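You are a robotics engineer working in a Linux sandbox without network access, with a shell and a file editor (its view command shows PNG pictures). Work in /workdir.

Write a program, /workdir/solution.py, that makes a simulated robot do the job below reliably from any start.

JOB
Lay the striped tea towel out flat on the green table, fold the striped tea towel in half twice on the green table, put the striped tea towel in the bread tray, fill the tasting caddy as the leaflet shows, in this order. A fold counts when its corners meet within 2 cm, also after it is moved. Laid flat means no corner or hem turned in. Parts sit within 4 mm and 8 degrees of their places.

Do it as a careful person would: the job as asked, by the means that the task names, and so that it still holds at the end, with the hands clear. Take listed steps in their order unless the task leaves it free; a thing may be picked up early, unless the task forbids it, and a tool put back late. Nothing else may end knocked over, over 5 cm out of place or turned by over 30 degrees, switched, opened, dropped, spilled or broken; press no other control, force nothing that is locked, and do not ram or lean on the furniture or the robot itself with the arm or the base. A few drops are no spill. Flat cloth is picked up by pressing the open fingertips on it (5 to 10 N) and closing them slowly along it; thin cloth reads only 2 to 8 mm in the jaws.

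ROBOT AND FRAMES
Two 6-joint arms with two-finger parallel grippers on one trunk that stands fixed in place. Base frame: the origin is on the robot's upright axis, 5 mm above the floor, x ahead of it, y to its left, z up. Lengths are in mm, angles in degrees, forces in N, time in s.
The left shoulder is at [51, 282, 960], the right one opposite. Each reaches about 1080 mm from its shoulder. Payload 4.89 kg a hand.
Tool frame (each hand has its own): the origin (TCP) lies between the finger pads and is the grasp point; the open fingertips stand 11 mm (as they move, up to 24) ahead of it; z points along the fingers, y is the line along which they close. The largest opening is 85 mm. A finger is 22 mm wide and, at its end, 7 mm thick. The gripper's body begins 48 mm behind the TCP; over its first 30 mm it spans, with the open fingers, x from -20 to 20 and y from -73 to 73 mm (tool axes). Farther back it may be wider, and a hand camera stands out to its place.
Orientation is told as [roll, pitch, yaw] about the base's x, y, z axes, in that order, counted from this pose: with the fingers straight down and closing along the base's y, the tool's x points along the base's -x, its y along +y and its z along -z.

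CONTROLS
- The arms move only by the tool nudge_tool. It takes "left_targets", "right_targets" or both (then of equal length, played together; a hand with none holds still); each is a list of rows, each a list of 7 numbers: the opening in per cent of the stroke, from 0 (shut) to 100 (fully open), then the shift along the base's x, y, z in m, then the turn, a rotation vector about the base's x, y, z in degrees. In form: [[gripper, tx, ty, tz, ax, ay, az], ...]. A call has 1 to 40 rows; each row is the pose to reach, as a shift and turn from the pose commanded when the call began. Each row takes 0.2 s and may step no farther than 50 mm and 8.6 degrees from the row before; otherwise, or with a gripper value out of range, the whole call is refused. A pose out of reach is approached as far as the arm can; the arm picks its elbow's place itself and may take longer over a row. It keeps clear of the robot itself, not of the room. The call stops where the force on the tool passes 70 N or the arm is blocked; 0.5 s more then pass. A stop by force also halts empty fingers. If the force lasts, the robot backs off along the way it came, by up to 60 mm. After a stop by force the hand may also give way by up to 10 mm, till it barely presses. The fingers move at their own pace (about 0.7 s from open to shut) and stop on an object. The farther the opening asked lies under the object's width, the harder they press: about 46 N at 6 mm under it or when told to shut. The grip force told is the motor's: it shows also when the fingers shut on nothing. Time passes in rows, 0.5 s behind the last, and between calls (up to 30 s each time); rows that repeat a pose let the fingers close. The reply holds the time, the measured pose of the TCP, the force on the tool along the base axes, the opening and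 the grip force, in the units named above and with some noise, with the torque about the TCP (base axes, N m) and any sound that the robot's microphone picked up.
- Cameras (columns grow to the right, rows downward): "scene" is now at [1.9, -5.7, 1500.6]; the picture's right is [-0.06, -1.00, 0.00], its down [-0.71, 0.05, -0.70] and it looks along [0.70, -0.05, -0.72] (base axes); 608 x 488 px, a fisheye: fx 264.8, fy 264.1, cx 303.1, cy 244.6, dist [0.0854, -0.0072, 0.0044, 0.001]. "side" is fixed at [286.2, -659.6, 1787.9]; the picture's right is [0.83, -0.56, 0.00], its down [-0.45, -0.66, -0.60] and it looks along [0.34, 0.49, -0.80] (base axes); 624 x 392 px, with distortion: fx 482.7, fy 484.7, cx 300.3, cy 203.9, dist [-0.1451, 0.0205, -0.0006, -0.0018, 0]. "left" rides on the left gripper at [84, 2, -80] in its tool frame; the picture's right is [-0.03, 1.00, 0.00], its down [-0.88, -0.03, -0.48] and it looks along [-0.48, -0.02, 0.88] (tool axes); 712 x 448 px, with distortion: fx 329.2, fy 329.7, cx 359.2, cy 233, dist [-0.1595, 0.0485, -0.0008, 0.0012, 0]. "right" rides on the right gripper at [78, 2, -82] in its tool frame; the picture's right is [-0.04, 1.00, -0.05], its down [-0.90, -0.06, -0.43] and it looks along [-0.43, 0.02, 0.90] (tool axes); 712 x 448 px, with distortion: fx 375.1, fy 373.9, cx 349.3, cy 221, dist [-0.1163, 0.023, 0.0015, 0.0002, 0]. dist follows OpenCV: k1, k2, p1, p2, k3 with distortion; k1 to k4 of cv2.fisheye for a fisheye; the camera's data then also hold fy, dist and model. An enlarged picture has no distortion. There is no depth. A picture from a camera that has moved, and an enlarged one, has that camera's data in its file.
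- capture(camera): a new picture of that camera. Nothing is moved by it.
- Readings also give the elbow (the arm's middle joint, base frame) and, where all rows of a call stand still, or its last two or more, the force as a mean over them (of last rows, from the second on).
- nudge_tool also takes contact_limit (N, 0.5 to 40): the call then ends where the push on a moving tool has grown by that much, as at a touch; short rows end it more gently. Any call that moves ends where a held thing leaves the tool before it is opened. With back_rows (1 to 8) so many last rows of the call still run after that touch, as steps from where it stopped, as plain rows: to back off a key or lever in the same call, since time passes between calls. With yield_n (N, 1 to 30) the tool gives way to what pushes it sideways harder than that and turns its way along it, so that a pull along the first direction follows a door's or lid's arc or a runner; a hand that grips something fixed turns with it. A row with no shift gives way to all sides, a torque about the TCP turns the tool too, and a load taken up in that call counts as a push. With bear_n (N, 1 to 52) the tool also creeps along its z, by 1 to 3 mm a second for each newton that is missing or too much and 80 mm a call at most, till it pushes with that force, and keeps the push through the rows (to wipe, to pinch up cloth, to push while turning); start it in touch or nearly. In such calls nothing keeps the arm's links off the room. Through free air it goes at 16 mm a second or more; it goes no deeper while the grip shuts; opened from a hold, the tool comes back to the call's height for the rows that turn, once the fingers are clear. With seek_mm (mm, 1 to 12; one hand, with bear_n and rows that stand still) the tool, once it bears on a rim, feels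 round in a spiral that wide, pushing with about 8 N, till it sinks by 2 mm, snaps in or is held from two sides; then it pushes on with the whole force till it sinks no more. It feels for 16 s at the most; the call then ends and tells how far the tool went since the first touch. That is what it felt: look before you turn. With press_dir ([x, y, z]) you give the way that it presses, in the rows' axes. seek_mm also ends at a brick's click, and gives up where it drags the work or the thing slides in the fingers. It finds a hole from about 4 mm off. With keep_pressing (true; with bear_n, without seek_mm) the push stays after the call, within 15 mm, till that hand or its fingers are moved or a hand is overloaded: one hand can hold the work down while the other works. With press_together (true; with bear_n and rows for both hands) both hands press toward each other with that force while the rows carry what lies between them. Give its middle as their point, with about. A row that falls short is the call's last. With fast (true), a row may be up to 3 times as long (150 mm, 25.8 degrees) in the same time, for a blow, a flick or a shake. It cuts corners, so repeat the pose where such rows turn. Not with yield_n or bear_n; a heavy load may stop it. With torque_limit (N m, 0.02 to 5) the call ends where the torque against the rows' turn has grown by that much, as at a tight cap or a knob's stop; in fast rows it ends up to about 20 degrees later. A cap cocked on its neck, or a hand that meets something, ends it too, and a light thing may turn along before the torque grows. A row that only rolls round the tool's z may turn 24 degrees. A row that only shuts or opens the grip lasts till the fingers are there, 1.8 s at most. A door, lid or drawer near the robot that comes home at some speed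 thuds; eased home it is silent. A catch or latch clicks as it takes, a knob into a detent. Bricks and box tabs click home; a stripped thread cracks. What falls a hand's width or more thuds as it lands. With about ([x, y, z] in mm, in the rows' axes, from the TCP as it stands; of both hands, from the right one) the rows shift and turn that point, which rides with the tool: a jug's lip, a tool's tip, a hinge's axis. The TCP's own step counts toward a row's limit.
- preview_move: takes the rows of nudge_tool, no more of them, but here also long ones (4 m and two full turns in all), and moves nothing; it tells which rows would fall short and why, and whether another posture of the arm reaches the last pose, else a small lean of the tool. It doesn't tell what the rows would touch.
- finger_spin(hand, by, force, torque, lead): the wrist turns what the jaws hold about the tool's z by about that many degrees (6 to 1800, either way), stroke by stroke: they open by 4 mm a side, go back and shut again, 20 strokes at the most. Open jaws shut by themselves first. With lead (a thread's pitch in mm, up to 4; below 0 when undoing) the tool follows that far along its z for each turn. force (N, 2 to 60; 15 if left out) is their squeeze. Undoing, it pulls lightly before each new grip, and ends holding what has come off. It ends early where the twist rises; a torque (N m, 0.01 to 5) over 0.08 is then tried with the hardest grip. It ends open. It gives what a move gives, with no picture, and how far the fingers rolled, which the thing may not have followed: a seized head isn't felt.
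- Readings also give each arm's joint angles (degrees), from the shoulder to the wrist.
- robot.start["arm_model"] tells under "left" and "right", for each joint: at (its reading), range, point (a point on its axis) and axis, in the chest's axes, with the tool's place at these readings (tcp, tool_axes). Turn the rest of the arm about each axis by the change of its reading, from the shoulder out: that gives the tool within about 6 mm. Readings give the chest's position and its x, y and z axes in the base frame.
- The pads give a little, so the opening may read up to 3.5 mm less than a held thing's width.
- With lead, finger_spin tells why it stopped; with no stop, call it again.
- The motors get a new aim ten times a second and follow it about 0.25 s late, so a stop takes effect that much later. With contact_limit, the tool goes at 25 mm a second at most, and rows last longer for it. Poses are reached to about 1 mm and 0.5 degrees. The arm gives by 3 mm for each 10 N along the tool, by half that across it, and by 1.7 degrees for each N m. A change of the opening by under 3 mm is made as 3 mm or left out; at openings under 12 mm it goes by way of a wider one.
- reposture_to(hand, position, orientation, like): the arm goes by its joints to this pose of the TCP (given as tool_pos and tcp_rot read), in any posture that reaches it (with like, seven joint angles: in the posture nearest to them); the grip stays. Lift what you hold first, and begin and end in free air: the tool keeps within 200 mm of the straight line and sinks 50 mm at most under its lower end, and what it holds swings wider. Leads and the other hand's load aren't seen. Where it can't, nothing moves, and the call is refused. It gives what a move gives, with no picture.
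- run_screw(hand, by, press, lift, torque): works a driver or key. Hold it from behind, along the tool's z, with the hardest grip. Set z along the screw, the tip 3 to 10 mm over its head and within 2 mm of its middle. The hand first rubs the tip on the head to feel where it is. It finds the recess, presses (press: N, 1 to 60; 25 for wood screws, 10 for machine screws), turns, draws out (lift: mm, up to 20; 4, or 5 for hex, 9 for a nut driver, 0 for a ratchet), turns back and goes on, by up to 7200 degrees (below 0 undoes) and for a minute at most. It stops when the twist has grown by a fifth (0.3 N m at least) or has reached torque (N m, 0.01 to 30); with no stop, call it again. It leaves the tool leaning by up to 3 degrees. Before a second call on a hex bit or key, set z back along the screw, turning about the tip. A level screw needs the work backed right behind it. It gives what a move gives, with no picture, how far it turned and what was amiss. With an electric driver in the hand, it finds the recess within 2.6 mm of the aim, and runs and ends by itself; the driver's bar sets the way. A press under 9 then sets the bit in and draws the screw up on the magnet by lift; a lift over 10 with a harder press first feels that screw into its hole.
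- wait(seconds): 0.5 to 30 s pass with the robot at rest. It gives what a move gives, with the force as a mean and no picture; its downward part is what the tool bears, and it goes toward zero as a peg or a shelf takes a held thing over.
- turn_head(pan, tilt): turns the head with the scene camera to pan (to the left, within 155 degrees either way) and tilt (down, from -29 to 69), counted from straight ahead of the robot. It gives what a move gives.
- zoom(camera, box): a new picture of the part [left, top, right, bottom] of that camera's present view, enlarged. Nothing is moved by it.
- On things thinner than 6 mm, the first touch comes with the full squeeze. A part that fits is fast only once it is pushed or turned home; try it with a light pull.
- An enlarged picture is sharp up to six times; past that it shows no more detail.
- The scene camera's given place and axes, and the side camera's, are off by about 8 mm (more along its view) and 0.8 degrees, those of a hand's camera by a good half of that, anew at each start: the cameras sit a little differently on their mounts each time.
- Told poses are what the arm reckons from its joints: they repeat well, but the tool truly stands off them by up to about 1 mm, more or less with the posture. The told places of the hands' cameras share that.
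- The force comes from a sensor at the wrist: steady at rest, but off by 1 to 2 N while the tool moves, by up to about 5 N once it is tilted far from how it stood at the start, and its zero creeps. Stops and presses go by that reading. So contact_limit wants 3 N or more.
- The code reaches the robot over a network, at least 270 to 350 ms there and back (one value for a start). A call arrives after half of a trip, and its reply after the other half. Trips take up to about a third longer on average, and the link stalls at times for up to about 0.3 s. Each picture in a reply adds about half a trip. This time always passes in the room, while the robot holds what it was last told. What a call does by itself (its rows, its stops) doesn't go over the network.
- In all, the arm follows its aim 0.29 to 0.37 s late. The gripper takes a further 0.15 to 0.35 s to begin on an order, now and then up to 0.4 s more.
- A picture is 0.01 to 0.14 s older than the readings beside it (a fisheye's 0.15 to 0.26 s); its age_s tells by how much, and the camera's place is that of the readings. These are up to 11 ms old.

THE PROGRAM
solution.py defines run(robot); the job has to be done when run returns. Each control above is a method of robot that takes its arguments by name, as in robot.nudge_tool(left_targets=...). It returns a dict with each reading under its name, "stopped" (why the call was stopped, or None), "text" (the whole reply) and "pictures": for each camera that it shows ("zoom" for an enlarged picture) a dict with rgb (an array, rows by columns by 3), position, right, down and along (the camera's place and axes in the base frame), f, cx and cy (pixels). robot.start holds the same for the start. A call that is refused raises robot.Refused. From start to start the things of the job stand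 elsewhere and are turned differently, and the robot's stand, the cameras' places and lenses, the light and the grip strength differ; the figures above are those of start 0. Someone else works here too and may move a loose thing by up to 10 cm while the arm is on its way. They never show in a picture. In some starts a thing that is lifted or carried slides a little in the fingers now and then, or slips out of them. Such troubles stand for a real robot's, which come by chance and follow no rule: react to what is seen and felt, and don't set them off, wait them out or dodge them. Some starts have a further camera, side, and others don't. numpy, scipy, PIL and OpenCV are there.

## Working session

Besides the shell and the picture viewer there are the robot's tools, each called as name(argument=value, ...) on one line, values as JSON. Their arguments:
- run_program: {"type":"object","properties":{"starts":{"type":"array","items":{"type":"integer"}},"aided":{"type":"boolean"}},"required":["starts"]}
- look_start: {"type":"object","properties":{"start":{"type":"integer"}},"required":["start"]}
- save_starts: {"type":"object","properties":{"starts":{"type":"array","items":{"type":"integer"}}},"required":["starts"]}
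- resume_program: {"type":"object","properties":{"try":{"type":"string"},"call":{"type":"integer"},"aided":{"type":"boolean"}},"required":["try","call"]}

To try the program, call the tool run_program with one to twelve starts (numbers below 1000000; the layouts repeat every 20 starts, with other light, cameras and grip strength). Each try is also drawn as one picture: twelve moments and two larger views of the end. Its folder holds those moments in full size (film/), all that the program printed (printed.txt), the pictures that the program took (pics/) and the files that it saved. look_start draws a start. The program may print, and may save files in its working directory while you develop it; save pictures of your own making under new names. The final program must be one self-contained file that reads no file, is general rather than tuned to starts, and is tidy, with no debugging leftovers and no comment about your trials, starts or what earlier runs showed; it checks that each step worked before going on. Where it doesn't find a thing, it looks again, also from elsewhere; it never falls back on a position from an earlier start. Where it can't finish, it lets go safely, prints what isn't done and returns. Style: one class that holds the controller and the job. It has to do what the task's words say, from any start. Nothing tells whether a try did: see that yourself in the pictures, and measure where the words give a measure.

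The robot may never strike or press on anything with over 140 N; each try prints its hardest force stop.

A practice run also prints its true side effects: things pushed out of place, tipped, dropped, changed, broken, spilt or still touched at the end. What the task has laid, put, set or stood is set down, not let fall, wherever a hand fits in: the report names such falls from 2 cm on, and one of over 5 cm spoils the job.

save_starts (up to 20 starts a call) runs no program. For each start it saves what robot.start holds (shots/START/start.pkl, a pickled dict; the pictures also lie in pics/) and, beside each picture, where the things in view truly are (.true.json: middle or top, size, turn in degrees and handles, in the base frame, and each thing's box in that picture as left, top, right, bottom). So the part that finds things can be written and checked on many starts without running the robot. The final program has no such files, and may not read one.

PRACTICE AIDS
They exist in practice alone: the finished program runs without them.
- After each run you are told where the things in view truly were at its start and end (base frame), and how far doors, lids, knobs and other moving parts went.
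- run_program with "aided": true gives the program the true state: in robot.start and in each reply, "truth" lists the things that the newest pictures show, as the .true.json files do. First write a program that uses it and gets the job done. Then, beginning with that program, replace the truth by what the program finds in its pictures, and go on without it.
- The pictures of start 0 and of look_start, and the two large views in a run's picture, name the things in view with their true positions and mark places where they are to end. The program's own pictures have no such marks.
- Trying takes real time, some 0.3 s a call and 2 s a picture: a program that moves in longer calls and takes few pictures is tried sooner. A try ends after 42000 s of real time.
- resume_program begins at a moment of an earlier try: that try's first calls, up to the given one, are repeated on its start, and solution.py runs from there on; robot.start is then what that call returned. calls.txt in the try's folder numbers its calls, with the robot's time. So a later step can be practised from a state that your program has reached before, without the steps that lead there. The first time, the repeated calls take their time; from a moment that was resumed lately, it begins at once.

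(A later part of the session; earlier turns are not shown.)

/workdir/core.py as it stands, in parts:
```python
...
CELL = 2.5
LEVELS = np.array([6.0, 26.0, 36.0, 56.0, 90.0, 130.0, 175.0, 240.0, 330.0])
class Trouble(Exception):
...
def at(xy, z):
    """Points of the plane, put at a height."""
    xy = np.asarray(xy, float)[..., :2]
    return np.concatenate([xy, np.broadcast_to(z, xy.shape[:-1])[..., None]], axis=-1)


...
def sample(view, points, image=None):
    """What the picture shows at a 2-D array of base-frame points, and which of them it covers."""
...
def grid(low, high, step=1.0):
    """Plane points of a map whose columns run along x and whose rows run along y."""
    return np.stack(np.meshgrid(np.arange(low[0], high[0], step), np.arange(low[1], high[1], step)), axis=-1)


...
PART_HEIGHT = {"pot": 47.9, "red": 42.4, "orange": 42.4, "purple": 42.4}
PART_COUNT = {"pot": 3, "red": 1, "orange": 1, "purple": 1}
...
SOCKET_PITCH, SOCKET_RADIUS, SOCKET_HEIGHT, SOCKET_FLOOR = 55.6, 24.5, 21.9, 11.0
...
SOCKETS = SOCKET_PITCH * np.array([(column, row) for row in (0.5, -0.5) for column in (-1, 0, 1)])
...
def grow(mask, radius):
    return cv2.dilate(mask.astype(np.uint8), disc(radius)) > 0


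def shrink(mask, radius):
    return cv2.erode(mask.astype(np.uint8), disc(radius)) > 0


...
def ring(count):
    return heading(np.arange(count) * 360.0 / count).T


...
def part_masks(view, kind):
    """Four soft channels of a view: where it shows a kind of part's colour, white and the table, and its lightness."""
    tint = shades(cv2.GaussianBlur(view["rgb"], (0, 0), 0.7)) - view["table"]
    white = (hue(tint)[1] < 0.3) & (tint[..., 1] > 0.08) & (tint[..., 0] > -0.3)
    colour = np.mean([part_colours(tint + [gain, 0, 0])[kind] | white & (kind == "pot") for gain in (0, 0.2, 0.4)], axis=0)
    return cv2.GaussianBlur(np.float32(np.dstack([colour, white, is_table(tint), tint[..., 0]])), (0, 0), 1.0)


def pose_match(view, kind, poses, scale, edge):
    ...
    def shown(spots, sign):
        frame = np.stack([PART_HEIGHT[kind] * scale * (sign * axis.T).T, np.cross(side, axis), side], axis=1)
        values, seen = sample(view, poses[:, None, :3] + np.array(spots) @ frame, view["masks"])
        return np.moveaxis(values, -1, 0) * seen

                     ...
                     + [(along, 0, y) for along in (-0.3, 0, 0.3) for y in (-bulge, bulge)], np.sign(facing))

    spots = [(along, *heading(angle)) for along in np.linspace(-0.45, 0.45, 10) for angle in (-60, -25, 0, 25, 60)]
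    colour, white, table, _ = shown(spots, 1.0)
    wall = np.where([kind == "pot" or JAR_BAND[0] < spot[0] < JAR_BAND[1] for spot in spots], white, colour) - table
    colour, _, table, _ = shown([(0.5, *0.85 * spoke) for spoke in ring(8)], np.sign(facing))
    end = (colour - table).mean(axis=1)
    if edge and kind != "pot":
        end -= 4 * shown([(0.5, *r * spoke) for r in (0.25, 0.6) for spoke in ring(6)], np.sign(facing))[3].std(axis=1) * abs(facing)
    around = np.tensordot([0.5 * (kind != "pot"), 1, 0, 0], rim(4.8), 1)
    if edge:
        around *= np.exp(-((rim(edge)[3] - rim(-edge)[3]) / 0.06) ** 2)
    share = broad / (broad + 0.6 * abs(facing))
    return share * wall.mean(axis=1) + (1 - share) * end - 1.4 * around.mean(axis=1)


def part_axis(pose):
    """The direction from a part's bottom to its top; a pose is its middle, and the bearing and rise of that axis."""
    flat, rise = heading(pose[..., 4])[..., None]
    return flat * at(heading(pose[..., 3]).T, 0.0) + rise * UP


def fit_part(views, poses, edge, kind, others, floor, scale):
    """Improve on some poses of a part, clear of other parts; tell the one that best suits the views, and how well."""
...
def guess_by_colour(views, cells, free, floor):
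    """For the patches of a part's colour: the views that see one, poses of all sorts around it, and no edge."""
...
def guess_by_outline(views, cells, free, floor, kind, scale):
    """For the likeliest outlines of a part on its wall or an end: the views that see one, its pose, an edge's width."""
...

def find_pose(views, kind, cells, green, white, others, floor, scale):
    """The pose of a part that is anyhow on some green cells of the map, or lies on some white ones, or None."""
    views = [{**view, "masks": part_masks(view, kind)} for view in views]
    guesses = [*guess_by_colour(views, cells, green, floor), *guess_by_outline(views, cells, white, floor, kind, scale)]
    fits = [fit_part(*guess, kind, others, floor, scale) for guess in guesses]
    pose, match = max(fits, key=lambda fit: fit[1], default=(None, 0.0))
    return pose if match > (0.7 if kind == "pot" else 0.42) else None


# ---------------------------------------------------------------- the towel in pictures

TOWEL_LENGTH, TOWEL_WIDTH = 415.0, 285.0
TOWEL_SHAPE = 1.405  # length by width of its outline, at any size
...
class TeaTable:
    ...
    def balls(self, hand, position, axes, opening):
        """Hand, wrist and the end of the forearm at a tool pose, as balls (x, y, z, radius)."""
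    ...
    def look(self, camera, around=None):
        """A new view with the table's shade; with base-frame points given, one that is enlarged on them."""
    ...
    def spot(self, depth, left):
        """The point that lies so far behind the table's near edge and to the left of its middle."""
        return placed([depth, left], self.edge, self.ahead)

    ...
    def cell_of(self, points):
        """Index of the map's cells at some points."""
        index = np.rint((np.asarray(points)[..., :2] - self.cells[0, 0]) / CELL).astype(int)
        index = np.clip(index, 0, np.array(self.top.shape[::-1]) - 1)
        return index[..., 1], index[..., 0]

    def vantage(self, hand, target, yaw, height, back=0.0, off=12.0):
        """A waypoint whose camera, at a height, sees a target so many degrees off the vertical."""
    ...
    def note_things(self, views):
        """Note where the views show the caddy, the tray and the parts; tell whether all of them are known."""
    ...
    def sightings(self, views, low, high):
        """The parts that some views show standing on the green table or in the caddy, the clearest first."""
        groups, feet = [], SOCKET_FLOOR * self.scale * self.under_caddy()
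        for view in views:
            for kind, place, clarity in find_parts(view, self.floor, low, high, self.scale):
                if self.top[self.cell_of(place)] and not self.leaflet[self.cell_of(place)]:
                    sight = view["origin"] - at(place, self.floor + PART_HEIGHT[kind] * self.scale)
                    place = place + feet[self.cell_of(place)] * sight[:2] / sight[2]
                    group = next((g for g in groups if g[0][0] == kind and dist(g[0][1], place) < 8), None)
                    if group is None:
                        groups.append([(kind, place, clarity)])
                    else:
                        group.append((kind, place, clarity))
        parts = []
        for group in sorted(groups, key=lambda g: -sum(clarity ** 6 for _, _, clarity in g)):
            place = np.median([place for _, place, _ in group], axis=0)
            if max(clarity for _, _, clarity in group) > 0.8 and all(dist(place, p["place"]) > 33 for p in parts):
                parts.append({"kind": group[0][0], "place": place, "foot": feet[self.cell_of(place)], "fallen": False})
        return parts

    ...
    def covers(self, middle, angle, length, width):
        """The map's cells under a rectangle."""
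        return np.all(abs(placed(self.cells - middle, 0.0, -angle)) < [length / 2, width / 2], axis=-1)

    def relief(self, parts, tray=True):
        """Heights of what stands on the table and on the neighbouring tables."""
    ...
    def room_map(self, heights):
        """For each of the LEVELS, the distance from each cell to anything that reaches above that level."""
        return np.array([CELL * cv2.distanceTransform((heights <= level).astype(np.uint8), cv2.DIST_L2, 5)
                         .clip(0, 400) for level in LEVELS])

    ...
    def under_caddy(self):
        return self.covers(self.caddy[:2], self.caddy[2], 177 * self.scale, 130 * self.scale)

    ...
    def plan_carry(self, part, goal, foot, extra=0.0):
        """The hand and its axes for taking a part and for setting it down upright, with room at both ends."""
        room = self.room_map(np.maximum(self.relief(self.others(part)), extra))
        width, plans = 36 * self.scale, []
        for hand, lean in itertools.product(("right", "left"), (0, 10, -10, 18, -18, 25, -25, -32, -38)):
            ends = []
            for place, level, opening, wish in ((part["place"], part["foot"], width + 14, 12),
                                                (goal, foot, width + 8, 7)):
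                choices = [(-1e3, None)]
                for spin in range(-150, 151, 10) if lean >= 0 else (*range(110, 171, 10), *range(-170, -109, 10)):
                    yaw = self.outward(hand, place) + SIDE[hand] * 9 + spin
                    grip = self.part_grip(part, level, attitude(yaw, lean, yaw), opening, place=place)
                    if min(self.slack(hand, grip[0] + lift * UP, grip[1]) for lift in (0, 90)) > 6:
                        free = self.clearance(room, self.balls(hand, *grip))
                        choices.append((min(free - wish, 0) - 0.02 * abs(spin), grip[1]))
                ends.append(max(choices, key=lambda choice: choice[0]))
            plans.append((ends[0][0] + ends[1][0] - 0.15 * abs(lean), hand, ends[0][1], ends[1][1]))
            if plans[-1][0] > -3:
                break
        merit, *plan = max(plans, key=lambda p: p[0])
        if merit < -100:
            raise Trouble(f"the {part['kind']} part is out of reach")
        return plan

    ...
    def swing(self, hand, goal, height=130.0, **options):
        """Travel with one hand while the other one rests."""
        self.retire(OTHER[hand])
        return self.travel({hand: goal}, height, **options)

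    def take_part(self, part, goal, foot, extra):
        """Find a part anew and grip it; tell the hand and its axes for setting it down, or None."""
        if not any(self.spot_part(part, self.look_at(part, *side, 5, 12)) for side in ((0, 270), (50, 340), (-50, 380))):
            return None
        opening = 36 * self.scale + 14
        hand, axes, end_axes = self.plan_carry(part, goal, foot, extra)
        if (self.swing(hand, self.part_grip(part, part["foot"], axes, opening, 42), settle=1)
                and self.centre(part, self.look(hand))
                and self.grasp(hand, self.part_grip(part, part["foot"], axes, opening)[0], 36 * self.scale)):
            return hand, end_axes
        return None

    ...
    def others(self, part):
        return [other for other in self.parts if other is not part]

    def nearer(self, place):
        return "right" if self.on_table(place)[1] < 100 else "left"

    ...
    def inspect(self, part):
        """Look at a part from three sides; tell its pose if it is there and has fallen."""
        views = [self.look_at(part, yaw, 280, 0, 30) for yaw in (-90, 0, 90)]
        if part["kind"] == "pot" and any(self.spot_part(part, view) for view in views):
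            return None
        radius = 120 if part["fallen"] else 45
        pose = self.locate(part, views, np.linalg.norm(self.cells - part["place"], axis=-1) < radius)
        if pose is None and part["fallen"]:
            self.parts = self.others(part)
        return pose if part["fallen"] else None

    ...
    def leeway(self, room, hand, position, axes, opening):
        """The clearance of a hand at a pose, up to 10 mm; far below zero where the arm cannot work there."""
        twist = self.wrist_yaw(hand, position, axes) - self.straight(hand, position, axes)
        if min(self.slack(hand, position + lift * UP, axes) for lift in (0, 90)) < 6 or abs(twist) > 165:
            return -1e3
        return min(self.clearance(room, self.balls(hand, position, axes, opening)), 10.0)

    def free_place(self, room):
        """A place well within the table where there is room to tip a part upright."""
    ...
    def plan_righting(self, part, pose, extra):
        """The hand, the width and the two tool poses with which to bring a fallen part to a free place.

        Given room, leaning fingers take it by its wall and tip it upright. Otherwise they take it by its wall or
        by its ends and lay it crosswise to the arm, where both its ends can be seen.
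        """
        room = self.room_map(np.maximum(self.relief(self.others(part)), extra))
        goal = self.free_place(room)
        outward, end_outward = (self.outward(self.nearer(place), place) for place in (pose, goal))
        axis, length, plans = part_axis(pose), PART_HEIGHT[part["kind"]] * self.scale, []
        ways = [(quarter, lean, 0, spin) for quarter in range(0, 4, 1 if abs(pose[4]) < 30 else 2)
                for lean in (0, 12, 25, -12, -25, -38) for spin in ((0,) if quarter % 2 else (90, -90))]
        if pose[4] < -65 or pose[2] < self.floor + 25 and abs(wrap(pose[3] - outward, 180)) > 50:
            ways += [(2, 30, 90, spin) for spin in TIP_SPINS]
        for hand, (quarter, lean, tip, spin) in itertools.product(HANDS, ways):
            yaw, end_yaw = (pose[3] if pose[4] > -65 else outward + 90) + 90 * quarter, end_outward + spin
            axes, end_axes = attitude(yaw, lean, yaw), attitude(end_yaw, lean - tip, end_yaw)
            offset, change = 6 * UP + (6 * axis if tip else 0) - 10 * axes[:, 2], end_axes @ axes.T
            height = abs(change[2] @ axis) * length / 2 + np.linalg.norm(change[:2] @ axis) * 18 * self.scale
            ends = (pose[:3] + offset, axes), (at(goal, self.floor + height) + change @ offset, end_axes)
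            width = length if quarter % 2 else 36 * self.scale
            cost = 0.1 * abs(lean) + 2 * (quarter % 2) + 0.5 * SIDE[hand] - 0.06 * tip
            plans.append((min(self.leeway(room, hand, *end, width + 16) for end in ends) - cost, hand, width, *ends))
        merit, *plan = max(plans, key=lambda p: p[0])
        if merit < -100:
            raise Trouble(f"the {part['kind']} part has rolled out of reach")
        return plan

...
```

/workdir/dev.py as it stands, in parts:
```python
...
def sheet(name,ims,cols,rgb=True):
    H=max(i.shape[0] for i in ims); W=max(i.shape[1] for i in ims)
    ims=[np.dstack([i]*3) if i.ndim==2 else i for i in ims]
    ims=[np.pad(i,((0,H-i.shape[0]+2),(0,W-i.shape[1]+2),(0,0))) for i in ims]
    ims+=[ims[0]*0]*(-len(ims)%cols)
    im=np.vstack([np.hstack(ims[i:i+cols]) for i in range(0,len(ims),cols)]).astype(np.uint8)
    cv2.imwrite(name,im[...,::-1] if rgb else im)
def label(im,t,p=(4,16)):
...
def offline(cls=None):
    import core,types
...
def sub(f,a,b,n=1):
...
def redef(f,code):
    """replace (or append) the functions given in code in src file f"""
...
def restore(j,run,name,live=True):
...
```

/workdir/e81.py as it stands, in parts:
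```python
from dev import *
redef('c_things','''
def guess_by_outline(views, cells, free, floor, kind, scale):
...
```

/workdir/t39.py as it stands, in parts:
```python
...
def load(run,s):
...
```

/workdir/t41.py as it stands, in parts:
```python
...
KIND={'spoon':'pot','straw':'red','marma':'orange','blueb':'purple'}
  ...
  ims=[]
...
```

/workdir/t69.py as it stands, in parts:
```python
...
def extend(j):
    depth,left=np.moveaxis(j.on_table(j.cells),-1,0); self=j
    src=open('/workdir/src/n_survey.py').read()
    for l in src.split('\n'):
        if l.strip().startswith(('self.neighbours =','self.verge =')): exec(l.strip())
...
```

```bash
cd /workdir && cat > e82.py <<'E'
from dev import *
redef('c_things','''
def find_pose(views, kind, cells, green, white, others, floor, scale):
    """The pose of a part that stands or lies anyhow on some green or white cells of the map, or None."""
    views = [{**view, "masks": part_masks(view, kind)} for view in views]
    best, found = 0.0, None
    for seeing, poses, edge in (*guess_by_colour(views, cells, green, floor),
                                *guess_by_outline(views, cells, white, floor, kind, scale)):
        pose, match = fit_part(seeing, poses, edge, kind, others, floor, scale)
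        if match > max(best, 0.7 if kind == "pot" else 0.54 if edge else 0.42):
            best, found = match, pose
    return found
''')
sub('c_things','0.7 if kind == "pot" else 0.54 if edge else 0.42','(0.66 if edge else 0.7) if kind == "pot" else (0.54 if edge else 0.42)')
sub('c_things','''        end -= 4 * shown([(0.5, *r * spoke) for r in (0.25, 0.6) for spoke in ring(6)], np.sign(facing))[3].std(axis=1) * abs(facing)
''','''        lid = shown([(0.5, *radius * spoke) for radius in (0.25, 0.6) for spoke in ring(6)], np.sign(facing))[3]
        end -= 4 * lid.std(axis=1) * abs(facing)
''')
redef('n_survey','''
    def carve(self, view):
        """The neighbouring tables count as full, but for the space through which a view shows the bare verge."""
        bare = part_masks(view, "pot")[..., 1:3].sum(axis=-1)
        for level in LEVELS[:5]:
            shows, seen = sample(view, at(self.cells, self.floor + level), bare)
            self.neighbours[shrink(seen & (shows > 0.6), 1) & self.verge & (self.neighbours > level)] = level
''')
sub('n_survey','''        """The parts that some views show standing on the green table or in the caddy, the clearest first."""
        groups, feet = [], SOCKET_FLOOR * self.scale * self.under_caddy()
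''','''        """The parts that some views show standing in the caddy, on the table or just beside it, the clearest first."""
        groups, feet = [], SOCKET_FLOOR * self.scale * self.under_caddy()
        ground = (self.top | self.verge & grow(self.top, 70 / CELL)) & (self.leaflet == 0)
''')
sub('n_survey','''                if self.top[self.cell_of(place)] and not self.leaflet[self.cell_of(place)]:
''','''                if ground[self.cell_of(place)]:
''')
redef('p_parts','''
    def look_at(self, place, yaw, height, back, off):
        """Look at a place with the nearer hand, from a side that is counted from the arm's direction."""
        hand = self.nearer(place)
        self.swing(hand, self.vantage(hand, place, yaw + self.outward(hand, place), height, back, off), settle=1)
        view = self.look(hand)
        if self.verge[self.cell_of(place)]:
            self.carve(view)
        return view

    def locate(self, part, views, region=True):
        """Search a region for a part in any pose; note its place and whether it has fallen, and tell its pose or None."""
        free = region & ~grow((self.leaflet > 0) | self.covers(*self.tray), 15 / CELL)
        places = [other["place"] for other in self.others(part)]
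        for place in places:
            free &= np.linalg.norm(self.cells - place, axis=-1) > 28
        pose = find_pose(views, part["kind"], self.cells, free & self.top, free & self.verge, places, self.floor, self.scale)
        if pose is not None:
            part.update(place=pose[:2], fallen=pose[4] < 65,
                        foot=SOCKET_FLOOR * self.scale * self.under_caddy()[self.cell_of(pose)])
        return pose

    def note_fallen(self, views):
        """Search the views and the verge for missing parts, and see that those of a kind that was fumbled are upright."""
        if len(self.parts) < len(SOCKETS):
            views = views + [self.look_at(self.spot(depth, -self.breadth / 2 - 40), yaw, 360, 0, 15)
                             for depth, yaw in ((100, -50), (100, 50), (300, 50), (300, -30))]
            self.note_things(views)
        for kind, count in PART_COUNT.items():
            for _ in range(count - sum(part["kind"] == kind for part in self.parts)):
                part = {"kind": kind}
                if self.locate(part, views) is not None:
                    self.parts.append(part)
        for part in self.parts:
            if part["kind"] == self.fumbled and not part["fallen"]:
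                self.inspect(part)
        self.fumbled = None
''')
sub('p_parts','self.look_at(part, *side, 5, 12)) for side in ((0, 270), (50, 340), (-50, 380))):','''self.look_at(part["place"], *side, 5, 12))
                   for side in ((0, 270), (50, 340), (-50, 380))):''')
sub('p_parts','self.look_at(part, yaw, 280','self.look_at(part["place"], yaw, 280')
sub('p_parts','''        room = self.room_map(np.maximum(self.relief(self.others(part)), extra))
        goal = self.free_place(room)
        outward, end_outward = (self.outward(self.nearer(place), place) for place in (pose, goal))
        axis, length, plans = part_axis(pose), PART_HEIGHT[part["kind"]] * self.scale, []
''','''        axis, length, plans = part_axis(pose), PART_HEIGHT[part["kind"]] * self.scale, []
        self.neighbours[self.covers(pose[:2], pose[3], length + 14, 36 * self.scale + 14)] = 0
        beside = self.neighbours * self.verge[self.cell_of(pose)]
        room = self.room_map(np.maximum(self.relief(self.others(part)), np.maximum(beside, extra)))
        goal = self.free_place(room)
        outward, end_outward = (self.outward(self.nearer(place), place) for place in (pose, goal))
''')
E
python3 e82.py; cat > t71.py <<'E'
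from t69 import *
ims=[]
for d in sorted(glob.glob(f'runs/079*')):
    F=pickle.load(open(d+'/fallen.pkl','rb')); j=offline(TeaTable); restore(j,d[5:],'end',False); extend(j)
    for v in F['border']: j.carve(v)
    N=j.neighbours.copy(); j.parts=[p for p in j.parts if not p['fallen']]
    for t,V in F['fine']:
        c=np.array(t['centre'][:2])
        if t['tilt']<20 or not j.verge[j.cell_of(c)]: continue
        j.neighbours=N.copy()
        for v in V: j.carve(v)
        part={'kind':KIND[t['name'][:5]]}; pose=j.locate(part,V,np.linalg.norm(j.cells-c,axis=-1)<30)
        hand,width,(p,A),(g,B)=j.plan_righting(part,pose,0.)
        H=np.maximum(j.relief(j.parts),j.neighbours); room=j.room_map(H)
        print(d[-3:],part['kind'],hand,round(width),'lean',round(np.degrees(np.arccos(-A[2,2]))),'tip',round(np.degrees(np.arccos(-B[2,2]))),'clear',round(j.leeway(room,hand,p,A,width+16),1),flush=True)
        G=grid(c-130,c+130); im=sample(V[1],at(G,j.floor+12))[0]; h=H[j.cell_of(G)]
        for lev,col in ((6,(0,255,255)),(36,(255,255,0)),(90,(255,0,0))):
            m=h>lev; im[m&~shrink(m,1)]=col
        for b in j.balls(hand,p,A,width+16):
            if b[2]-.75*b[3]-j.floor<135: cv2.circle(im,tuple((b[:2]-c+130).astype(int)),int(b[3]),(0,0,255) if b[2]<j.floor+40 else (0,0,0),1)
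        ims.append(label(im,d[-3:]))
sheet('v/a.png',ims,7)
E
python3 t71.py
```

```text
101 red right 34 lean 12 tip 12 clear -3.0
101 pot right 34 lean 30 tip 60 clear 5.0
101 purple right 34 lean 30 tip 60 clear 10.0
102 red right 38 lean 0 tip 0 clear 9.0
102 pot right 38 lean 0 tip 0 clear 8.0
102 orange right 38 lean 0 tip 0 clear -2.0
104 red right 39 lean 12 tip 12 clear -14.5
104 purple right 39 lean 0 tip 0 clear 10.0
104 pot right 39 lean 30 tip 60 clear 10.0
106 pot right 34 lean 12 tip 12 clear 5.0
106 pot right 45 lean 0 tip 0 clear 3.5
106 purple right 34 lean 30 tip 60 clear 10.0
108 red right 39 lean 0 tip 0 clear -7.0
108 pot right 39 lean 30 tip 60 clear 10.0
108 orange right 39 lean 30 tip 60 clear 2.5
108 pot right 39 lean 0 tip 0 clear 10.0
110 red right 41 lean 12 tip 12 clear -0.5
110 pot right 35 lean 0 tip 0 clear 8.5
110 pot right 35 lean 0 tip 0 clear 10.0Traceback (most recent call last):
  File "/workdir/t71.py", line 13, in <module>
    hand,width,(p,A),(g,B)=j.plan_righting(part,pose,0.)
                           ~~~~~~~~~~~~~~~^^^^^^^^^^^^^^
  File "/workdir/dev.py", line 96, in w
    t=time.process_time(); r=_f(self,*a,**k); self.robot.log('>>',_n,str(short(a))[:420],'=',short(r),f'cpu {time.process_time()-t:.1f}'); return r
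                             ~~^^^^^^^^^^^^^
  File "/workdir/core.py", line 1320, in plan_righting
    axis, length, plans = part_axis(pose), PART_HEIGHT[part["kind"]] * self.scale, []
                          ~~~~~~~~~^^^^^^
  File "/workdir/core.py", line 464, in part_axis
    flat, rise = heading(pose[..., 4])[..., None]
                         ~~~~^^^^^^^^
TypeError: 'NoneType' object is not subscriptable
```

View /workdir/v/a.png

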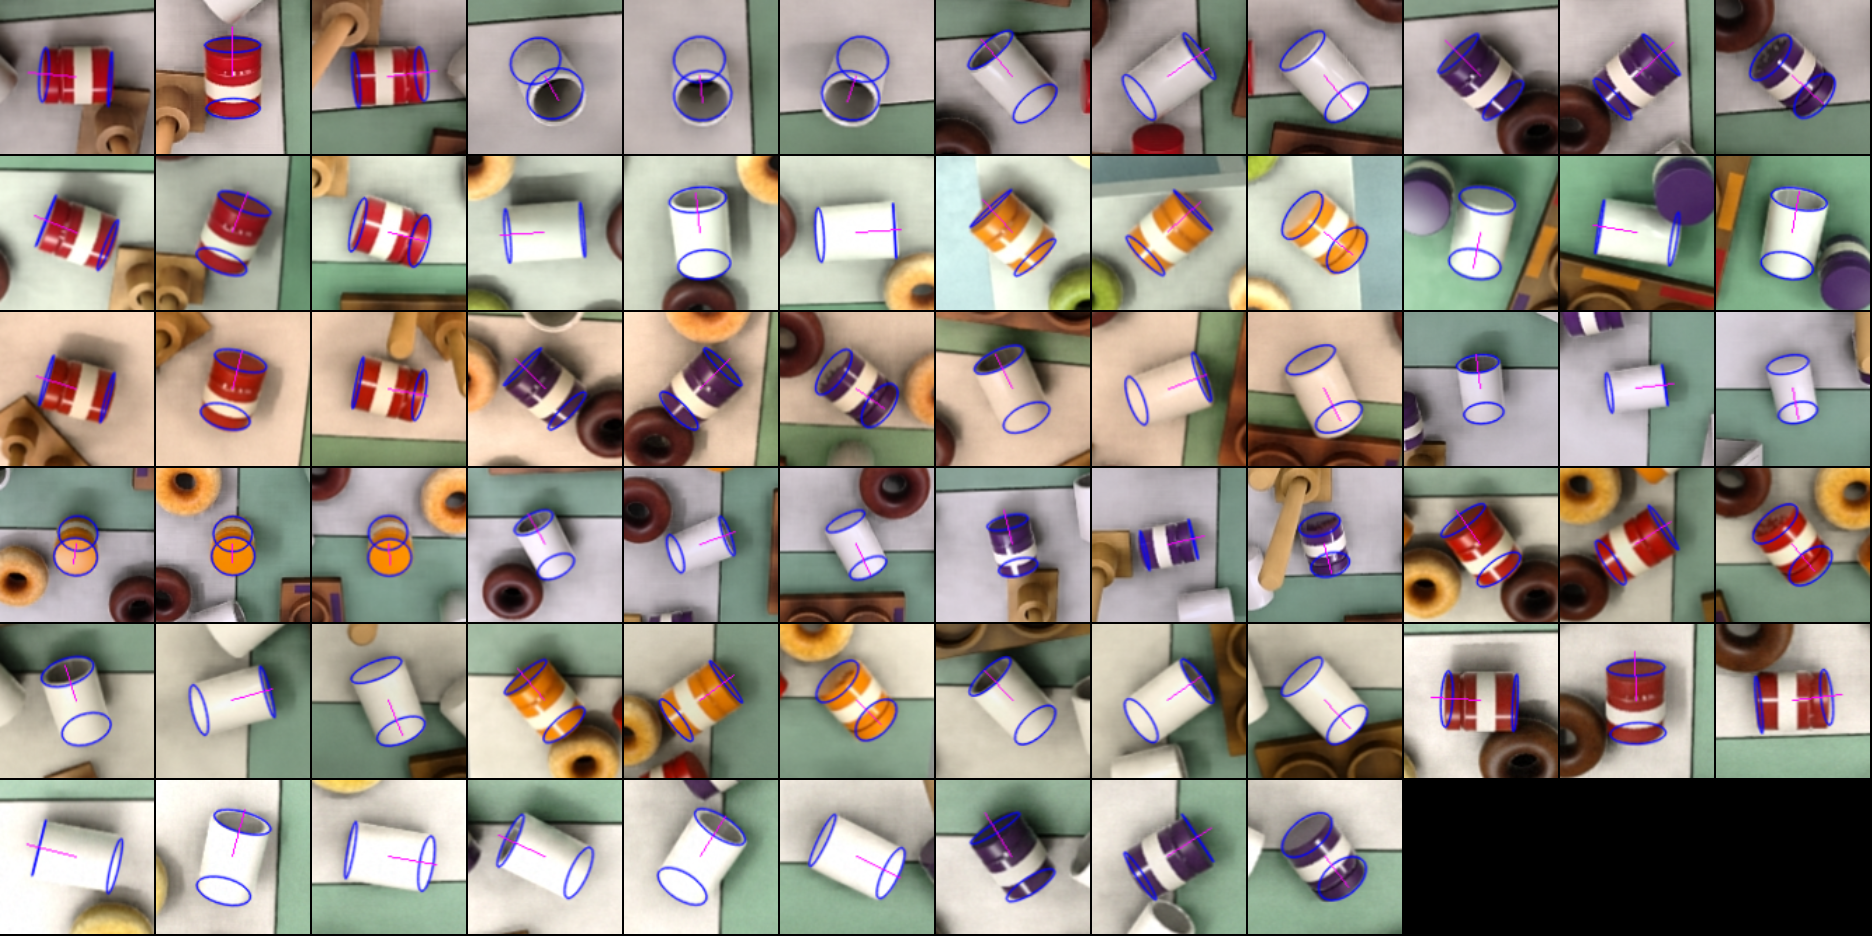

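```bash
cd /workdir && sed -i "s/^        j.neighbours=N.copy()/        j.neighbours=N.copy(); near=[p for p in j.parts if dist(p['place'],c)<32]\n        if near: print('listed',near); j.parts=[p for p in j.parts if dist(p['place'],c)>=32]/" t71.py && python3 t71.py | tail -4
```

```text
110 pot right 35 lean 0 tip 0 clear 8.5
110 pot right 35 lean 0 tip 0 clear 10.0
listed [{'kind': 'purple', 'place': array([ 828.87797757, -400.77438196]), 'foot': np.float64(0.0), 'fallen': False}]
110 purple right 35 lean 30 tip 60 clear 10.0
```

View /workdir/v/a.png

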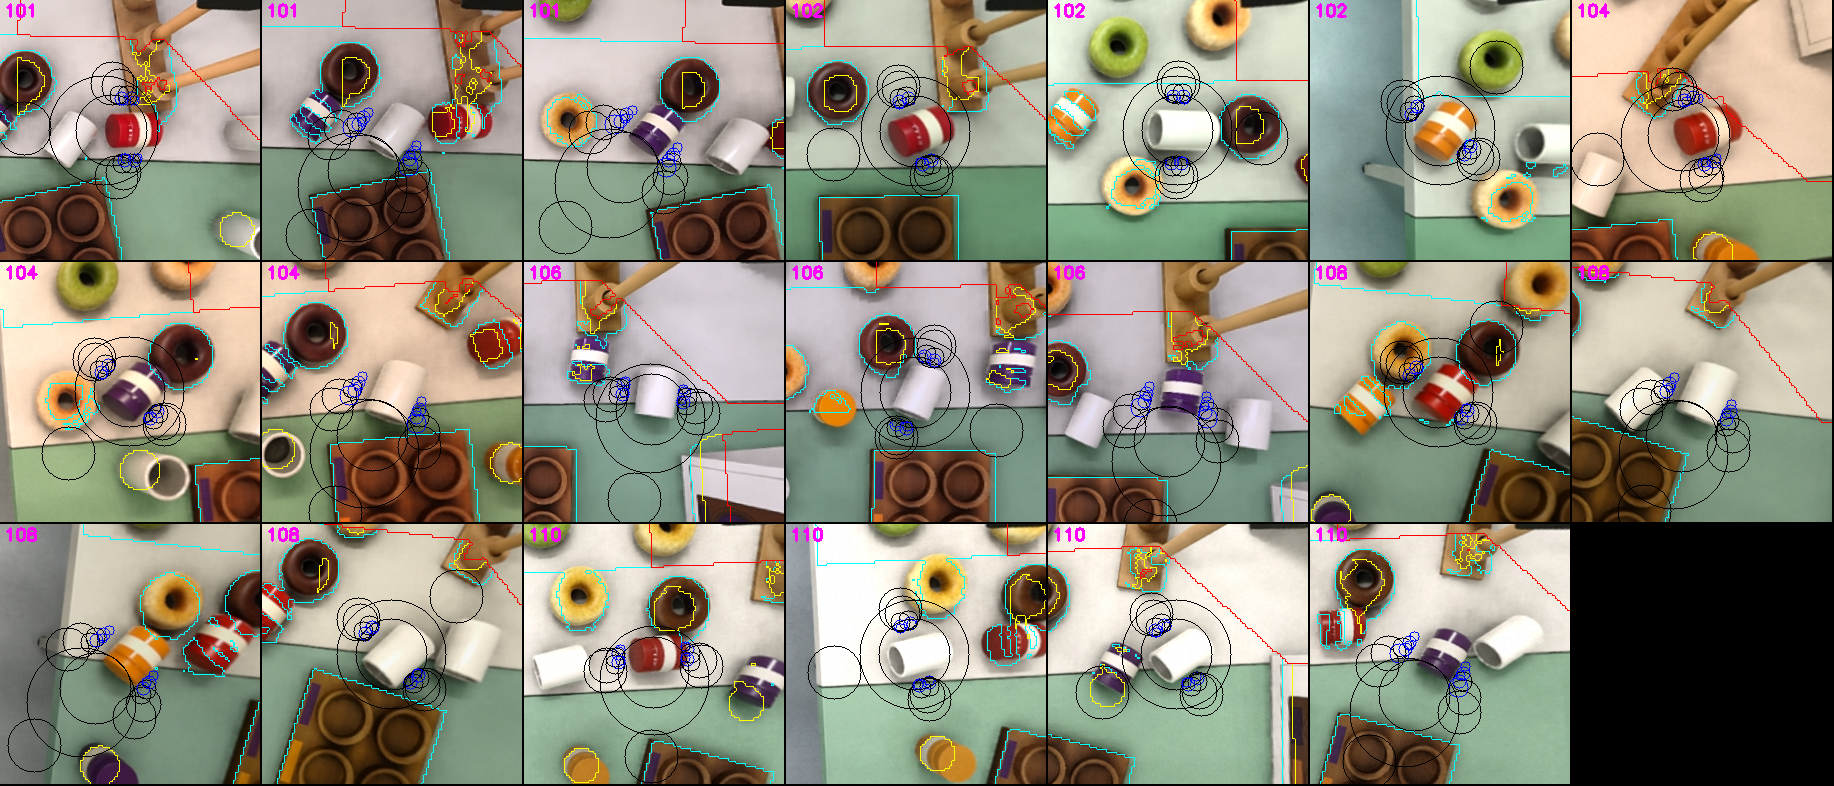

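```bash
cd /workdir && python3 - <<'E'
from dev import *
sub('n_survey','''            self.neighbours[shrink(seen & (shows > 0.6), 1) & self.verge & (self.neighbours > level)] = level
''','''            clear = shrink(seen & (shows > 0.6), 1 + level / 30) & self.verge
            self.neighbours[clear] = np.minimum(self.neighbours[clear], level)
''')
E
sed -n 329,420p src/r_towel.py; cat src/q_cloth.py; sed -n '/def read_tips/,/^def [a-z_]*(/p' src/d_towel.py
```

```text
    def is_spread(self, towel, leeway):
        """Whether the towel lies lengthways, smooth and with all of its size."""
        lengths, widths = side_lengths(self.corners_of(towel))
        bump = cv2.blur(towel["parallax"].astype(np.float32), (15, 95)).max()
        self.debug("spread?", lengths, widths, skew(self.corners_of(towel)), bump, leeway)
        return (min(lengths) > (1 - 0.07 * leeway) * TOWEL_LENGTH and min(widths) > (1 - 0.08 * leeway) * TOWEL_WIDTH
                and abs(sum(lengths) / sum(widths) - TOWEL_SHAPE) < 0.075 * leeway and bump < 0.45 * leeway)

    def curl(self, towel, corner, hem, side):
        """How high the long hem stands next to a corner, by its shift between the two hands' views."""
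        strip = grid((-30, 0), (30, 40)) @ [-hem, side] + corner
        free = (self.top & ~grow(self.relief(self.parts) > 0, 1))[self.cell_of(strip)]
        reaches, valid = [], True
        for view in towel["views"]:
            bare, covered = self.bare_cells([view], strip, NAP)
            reaches.append(np.argmin(free & covered & ~bare, axis=1))
            valid = valid & (reaches[-1] > 5) & bare[np.arange(len(bare)), reaches[-1]]
        return np.percentile(np.ptp(reaches, axis=0)[valid], 88) if valid.sum() > 3 else 0.0

    def corner_fault(self, towel, corner, hem, side):
        """How far a corner is cut off by a flap or curled up, as 1 where that begins to matter.

        The far right corner has to lie flattest: it ends on top of the folded towel, with no weight on it.
        """
        missing = np.linalg.norm(cloth_points(towel) - corner, axis=1).min()
        angle = min((tip["angle"] for tip in towel["tips"] if dist(tip["point"], corner) < 40), default=180)
        on_top = (hem + side) @ heading(self.ahead + 135) > 1
        self.debug("corner", missing, angle, self.curl(towel, corner, hem, side))
        return max((missing + 0.4 * (angle - 95)) / 20, self.curl(towel, corner, hem, side) / (11.5 if on_top else 18.5))

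    def open_corners(self, towel, corners):
        """Stroke those of some (corner, hem, side) outward that do not lie flat; tell how the towel lies then."""
        faulty = [corner for corner in corners if self.corner_fault(towel, *corner) > 1]
        for corner in faulty:
            self.sweep(*corner)
        return self.see_towel() if faulty else towel

    def tug_side(self, towel):
        """Draw the pleats out of a long hem that is shorter than the other; tell how the towel lies then."""
        corners = self.spread_corners(towel)
        lengths = side_lengths(corners)[0]
        if np.ptp(lengths) < 9:
            return towel
        ends = [with_hems(corners)[k] for k in ((3, 0), (1, 2))[lengths.argmin()]]
        self.rub({hand: [corner + 35 * hem + (55 - way) * side for way in (0, min(np.ptp(lengths) / 2 + 3, 14))]
                  for hand, (corner, hem, side) in zip(HANDS, ends)})
        return self.see_towel()

    def lay_flat(self, folded):
        """Spread the towel on the bed and tell how it lies. Curled corners lie flattest with the curl downward."""
        turns, vain = 0, 2 * folded
        for _ in range(20):
            towel = self.draw_clear(self.haul_in(self.see_towel()))
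            if self.is_spread(towel, 1.6):
                squared = self.square(towel)
                towel = self.tug_side(self.open_corners(squared, with_hems(self.corners_of(squared))))
                if towel is not squared:
                    towel = self.square(towel)
                leeway, vain = 1 + 0.1 * max(turns - 2, 0), 0
                faults = [self.corner_fault(towel, *corner) for corner in with_hems(self.corners_of(towel))]
                whole = turns > 0 or towel["mask"].sum() > 0.96 * TOWEL_LENGTH ** 2 / TOWEL_SHAPE
                if whole and self.is_spread(towel, leeway) and max(faults) < leeway:
                    return towel
                turns += 1
            elif self.near_hem(towel):
                left, right = self.near_hem(towel)
                corners = np.array([left, right, right + across(right - left), left + across(right - left)])
                towel = self.open_corners(towel, with_hems(corners)[:2])
            hem = self.near_hem(towel)
            if hem and vain < 2:
                self.lay_out(*hem)
                vain += 1
            else:
                self.unfurl(towel)
                vain = 0
        raise Trouble("the towel does not lie flat")

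    def debug(self, *a):
        pass

    def draw_clear(self, towel):
        """Slide the spread towel to the bed's middle if it touches the caddy or a part; tell how it lies then."""
        points = cloth_points(towel)
        things = grow((self.relief(self.parts, tray=False) > 0) & (self.leaflet == 0), 3)
        if not things[self.cell_of(points)].any() or not self.near_hem(towel):
            return towel
        depth, left = self.on_table(points.mean(axis=0))
        self.slide_towel(self.spot(depth, left + 70), self.ahead, self.spot(depth, max(self.bed, left + 20) + 70), 0)
        return self.see_towel()

    # ------------------------------------------------------------ handling cloth
    # A "hold" is the fingertips' x, y and height over the table, the yaw, and the lean as a plane vector.

    def waypoint(self, hold, opening):
        return self.fingertips(hold[:2], hold[2], attitude(hold[3], np.hypot(*hold[4:]), bearing(hold[4:])), opening)

    def hold(self, hand):
        """The hold that a hand has now."""
        position, axes = self.aim[hand]
        tip = position + tip_reach(self.opening[hand]) * axes[:, 2]
        height = position[2] - self.fingertips(tip, 0.0, axes, self.opening[hand])[0][2]
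        lean = np.degrees(np.arccos(min(-axes[2, 2], 1.0))) * unit(axes[:2, 2])
        return np.array([*tip[:2], height, self.wrist_yaw(hand, position, axes), *lean])

    def ease(self, holds, before, ground):
        """Lean the hands, near to what the holds wish, so that they reach and keep off each other and the things."""
        def leant(leans):
            return {hand: np.r_[holds[hand][:4], lean] for hand, lean in zip(holds, leans.reshape(-1, 2))}

        def faults(leans):
            poses = {hand: (*self.aim[hand], self.opening[hand]) for hand in HANDS}
            poses.update({hand: self.waypoint(hold, self.opening[hand]) for hand, hold in leant(leans).items()})
            balls = {hand: self.balls(hand, *poses[hand]) for hand in HANDS}
            short = [22 - ball_gap(*balls.values())]
            for hand in holds:
                bulk = balls[hand][balls[hand][:, 3] > 20]
                short += [2 * (14 - self.slack(hand, *poses[hand][:2])),
                          10 - (bulk[:, 2] - bulk[:, 3] - self.floor - ground[self.cell_of(bulk)]).min()]
            return np.r_[np.maximum(short, 0), 0.15 * (leans - wish), 0.15 * (leans - start)]

        wish, start = (np.concatenate([source[hand][4:] for hand in holds]) for source in (holds, before))
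        return leant(optimize.least_squares(faults, start + 0.1, xtol=1e-3, ftol=1e-3, max_nfev=25).x)

    def lead(self, tracks, **options):
        """Lead the fingertips through equally many holds, over what is in their way; tell whether they got there."""
        ground = cv2.dilate(self.relief(self.parts), disc(30 / CELL))
        ground[self.on_table(self.cells)[..., 0] < -45] = -500
        lowest = 1.25 * cv2.dilate(self.relief(self.parts), disc(18 / CELL))
        last = eased = {hand: self.hold(hand) for hand in tracks}
        paths = {hand: [] for hand in tracks}
        for holds in zip(*tracks.values()):
            change = {hand: np.asarray(hold) - last[hand] for hand, hold in zip(tracks, holds)}
            count = 1 + int(max(max(np.linalg.norm(c[:3]) / 80, abs(c[3]) / 15) for c in change.values()))
            for left in range(count, 0, -1):
                clear = {}
                for hand in tracks:
                    step = change[hand] / count
                    last = {**last, hand: last[hand] + step}
                    near = last[hand][:2] + np.linspace(-1, left > 1, 17)[:, None] * step[:2]
                    clear[hand] = np.r_[last[hand][:2], max(last[hand][2], *lowest[self.cell_of(near)]), last[hand][3:]]
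                eased = self.ease(clear, eased, ground)
                for hand in tracks:
                    paths[hand].append(self.waypoint(eased[hand], self.opening[hand]))
        return self.move(paths, **options) and self.arrived({hand: path[-1] for hand, path in paths.items()})

    def pinch_choices(self, hand, place, yaw, strict, room):
        """The holds in which a hand can pinch at a place, as (cost, hold, balls), the best first."""
        choices = []
        for spin, lean in itertools.product(range(-180, 180, 15), (0, 12, -12, 22, -22, 30, -30, -38)):
            pose = self.fingertips(place, 2.0, attitude(yaw + spin, lean, yaw + spin), PINCH)
            turned = self.wrist_yaw(hand, *pose[:2])
            if self.slack(hand, pose[0] + 50 * UP, pose[1]) > 8 and abs(turned - self.straight(hand, *pose[:2])) < 155:
                balls = self.balls(hand, *pose)
                free = self.clearance(room, balls)
                if free > 2:
                    cost = strict * abs(wrap(spin, 180)) + 0.05 * abs(spin) + 0.7 * abs(lean) + 3 * max(12 - free, 0)
                    choices.append((cost, np.array([*place, 0.0, turned, *lean * heading(turned)]), balls))
        return sorted(choices, key=lambda choice: choice[0])

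    def plan_pinch(self, spots, hands=HANDS, strict=0.3):
        """Hands and holds, in the order of one or two (place, yaw) spots, for pinching there; or None."""
        room, plans = self.room_map(self.relief(self.parts)), []
        for order in itertools.permutations(hands, len(spots)):
            crossed = -sum(SIDE[hand] * self.on_table(place)[1] for hand, (place, _) in zip(order, spots))
            if crossed > 60 and len(spots) > 1:
                continue
            choices = [self.pinch_choices(hand, *spot, strict, room) for hand, spot in zip(order, spots)]
            if len(spots) == 1:
                other = OTHER[order[0]]
                pose = (*self.aim[other], 0.0) if self.has_cloth(other) else self.rest(other)
                choices.append([(0.0, None, self.balls(other, *pose))])
            for pick in sorted(itertools.product(*choices), key=lambda p: p[0][0] + p[1][0]):
                if ball_gap(pick[0][2], pick[1][2]) > 16:
                    plans.append((pick[0][0] + pick[1][0] + 0.2 * crossed,
                                  {hand: choice[1] for hand, choice in zip(order, pick)}))
                    break
        return min(plans, key=lambda plan: plan[0], default=(0, None))[1]

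    def has_cloth(self, hand):
        return self.opening[hand] == 0 and self.gap(hand) > 0.45

    def pinch(self, holds, opening):
        """From above, press the open fingertips on the cloth and close them slowly; tell whether all have hold of it."""
        paths = {hand: [self.waypoint(raised(hold, height), opening) for height in (50, 13)]
                 for hand, hold in holds.items()}
        self.move(paths, speed=120)
        if not self.arrived({hand: path[-1] for hand, path in paths.items()}):
            return False
        openings = [opening] * 7 + [*np.arange(opening, 14, -7.5), 0.0, 0.0]
        self.play({hand: [(*self.aim[hand], width) for width in openings] for hand in holds}, **PRESS)
        return all(self.has_cloth(hand) for hand in holds)

    def let_go(self, hands, opening=PINCH):
        """Open the fingers and draw them out of the cloth."""
        holds = {hand: self.hold(hand) for hand in hands}
        self.move({hand: [self.waypoint(hold, opening)] for hand, hold in holds.items()}, settle=2)
        self.lead({hand: [hold + [*-share * hold[4:], height, 0, 0, 0] for share, height in ((0.8, 14), (1, 90))]
                   for hand, hold in holds.items()}, speed=80)

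    def hover(self, holds):
        """Bring open hands over their holds; a hand with nothing to do rests."""
        goals = {hand: self.rest(hand) for hand in HANDS if not self.has_cloth(hand)}
        for hand, hold in holds.items():
            goals[hand] = self.waypoint(hold + [-10, 35 * SIDE[hand], 125, 0, 0, 0], PINCH)
        self.travel(goals, settle=1)

    def holders(self):
        return [hand for hand in HANDS if self.has_cloth(hand)]

    def take_overhang(self, lefts, facing=None):
        """Grip cloth that stands over the table's near edge by its faces, which leaves no crease."""
        def lower_tip(hand, depth, height, opening):
            axes = attitude(self.ahead + self.facing[hand], EDGE_LEAN, self.ahead)
            upward = axes[:, 1] * np.sign(axes[2, 1])
            tip = at(self.spot(depth, lefts[hand]), self.floor + height)
            return tip + opening / 2 * upward - tip_reach(opening) * axes[:, 2], axes, opening

        def through(*stages, **options):
            return self.move({hand: [lower_tip(hand, *stage) for stage in stages] for hand in lefts}, **options)

        self.facing.update({hand: facing or -SIDE[hand] * 90 for hand in lefts})
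        if not self.travel({hand: lower_tip(hand, -45, 40, 76.0) for hand in lefts}):
            return False
        through((-45, -36, 76.0), (-16, -36, 76.0), speed=120)
        through((-4, -36, 76.0), speed=25, contact_limit=4)
        through((-4, 4, 76.0), speed=60)
        through(*[(-3, 9, opening) for opening in (66.0, 56.0, 46.0, 36.0, 26.0, 16.0, 0.0)], settle=2)
        return all(self.has_cloth(hand) for hand in lefts)

    def carry_line(self, holds, *stages, **options):
        """Lead hands as one through stages of (middle, height, turn from the holds, lean); tell whether all hold on."""
        middle = np.mean([hold[:2] for hold in holds.values()], axis=0)
        self.lead({hand: [np.array([*placed(hold[:2] - middle, place, spin), height, hold[3] + spin, *lean])
                          for place, height, spin, lean in stages] for hand, hold in holds.items()}, **options)
        return len(self.holders()) == len(holds)

    def poise(self, strokes, openings, spin=0.0):
        """Bring the fingertips just over the starts of strokes, leant to reach their ends; tell if they got there."""
        starts, ends = ({hand: np.array([*strokes[hand][k], height, self.hold(hand)[3] + turned, 0, 0]) for hand in HANDS}
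                        for k, height, turned in ((0, 13, -spin / 2), (-1, 50, spin / 2)))
        self.move({hand: [(None, None, openings.get(hand, 0.0))] for hand in HANDS})
        for hand, end in self.ease(ends, ends, np.zeros(self.top.shape)).items():
            starts[hand][4:] = 1.15 * end[4:]
        return self.lead({hand: [raised(hold, 50), hold] for hand, hold in starts.items()}, speed=180)

    def lift_off(self):
        self.move({hand: [(self.aim[hand][0] + 40 * UP, None, None), (self.aim[hand][0] + 60 * UP, None, 14.0)]
                   for hand in HANDS}, speed=120)

    def rub(self, strokes, spin=0.0):
        """Press both hands' shut fingers on the cloth and draw it along strokes of equally many points.

        From the strokes' second point on, the hands turn by spin.
        """
        if self.poise(strokes, {}, spin):
            legs = np.linalg.norm(np.diff(list(strokes.values()), axis=1), axis=-1).max(axis=0)
            rows = {}
            for hand, stroke in strokes.items():
                steps = np.zeros((len(stroke), 6))
                steps[:, :2], steps[1:, 3] = stroke - stroke[0], np.linspace(0, spin, len(legs))
                parts = [np.linspace(*steps[k:k + 2], 3 + int(leg / max(6, legs.sum() / (35 - 3 * len(legs)))))
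                         for k, leg in enumerate(legs)]
                rows[hand] = [self.waypoint(self.hold(hand) + step, 0.0) for step in np.vstack([steps[[0] * 5], *parts])]
            self.play(rows, **PRESS)
        self.lift_off()

    def sweep(self, corner, hem, side):
        """Hold the towel down with one hand, and with the other stroke open a corner that is turned up."""
        hand, holder = HANDS if hem @ heading(self.ahead + 90) < 0 else HANDS[::-1]
        inward = unit(hem + side)
        if self.poise({hand: [corner + 75 * inward], holder: [corner + 190 * hem + 70 * side]}, {holder: 24.0}):
            self.move({holder: [(None, None, None)]}, settle=7, keep_pressing=True, **PRESS)
            self.lead({hand: [np.r_[corner + way * inward, 5, self.hold(hand)[3:]] for way in (75, -10)]}, speed=40)
        self.lift_off()

    def slide(self, hand, start, goal, spin, opening=85.0):
        """Press open fingertips on the towel at a hold, and slide and turn it; a hand that holds it goes along."""
        if not self.travel({hand: self.waypoint(raised(start, 16), opening)}):
            return False
        for _ in range(3):
            self.move({hand: [(None, None, None)]}, settle=6, **PRESS)
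            if self.force(hand)[2] > 6.5:
                break
        shift = goal - start[:2]
        paths = {other: [(self.aim[other][0] + at(shift, 0.0), None, None)] for other in self.holders()}
        end = self.hold(hand) + [*shift, -len(paths), spin, 0, 0]
        self.move({**paths, hand: [self.waypoint(end, opening)]}, speed=50, **({} if paths else PRESS))
        self.move({hand: [(self.aim[hand][0] + 60 * UP, None, None)]}, speed=120)
        return True

    def slide_towel(self, middle, direction, goal, spin):
        """Slide and turn the towel with the left hand's fingertips, set in a line along a direction."""
        outward = self.outward("left", middle)
        yaw = wrap(direction + 90 + spin / 2 - outward, 180) + outward - spin / 2
        self.retire("right")
        self.slide("left", np.array([*middle, 0, yaw, 0, 0]), goal, spin)
def read_tips(mask, red, low):
    """The tips of the towel's outline, each with the bearings of the cloth behind it and of its short hem."""
    cloth, found = np.argwhere(mask)[:, ::-1], []
    for point, inward, angle in tips(mask):
        likeness, short = match_corner(mask.astype(np.float32), red, point, inward)
        behind = cloth[np.linalg.norm(cloth - point, axis=1) < 55].mean(axis=0)
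        found.append({"point": low + point, "inward": bearing(behind - point), "angle": angle,
                      "likeness": likeness, "short": short})
    return found


def stripe_hull(mask, red, depth):
```

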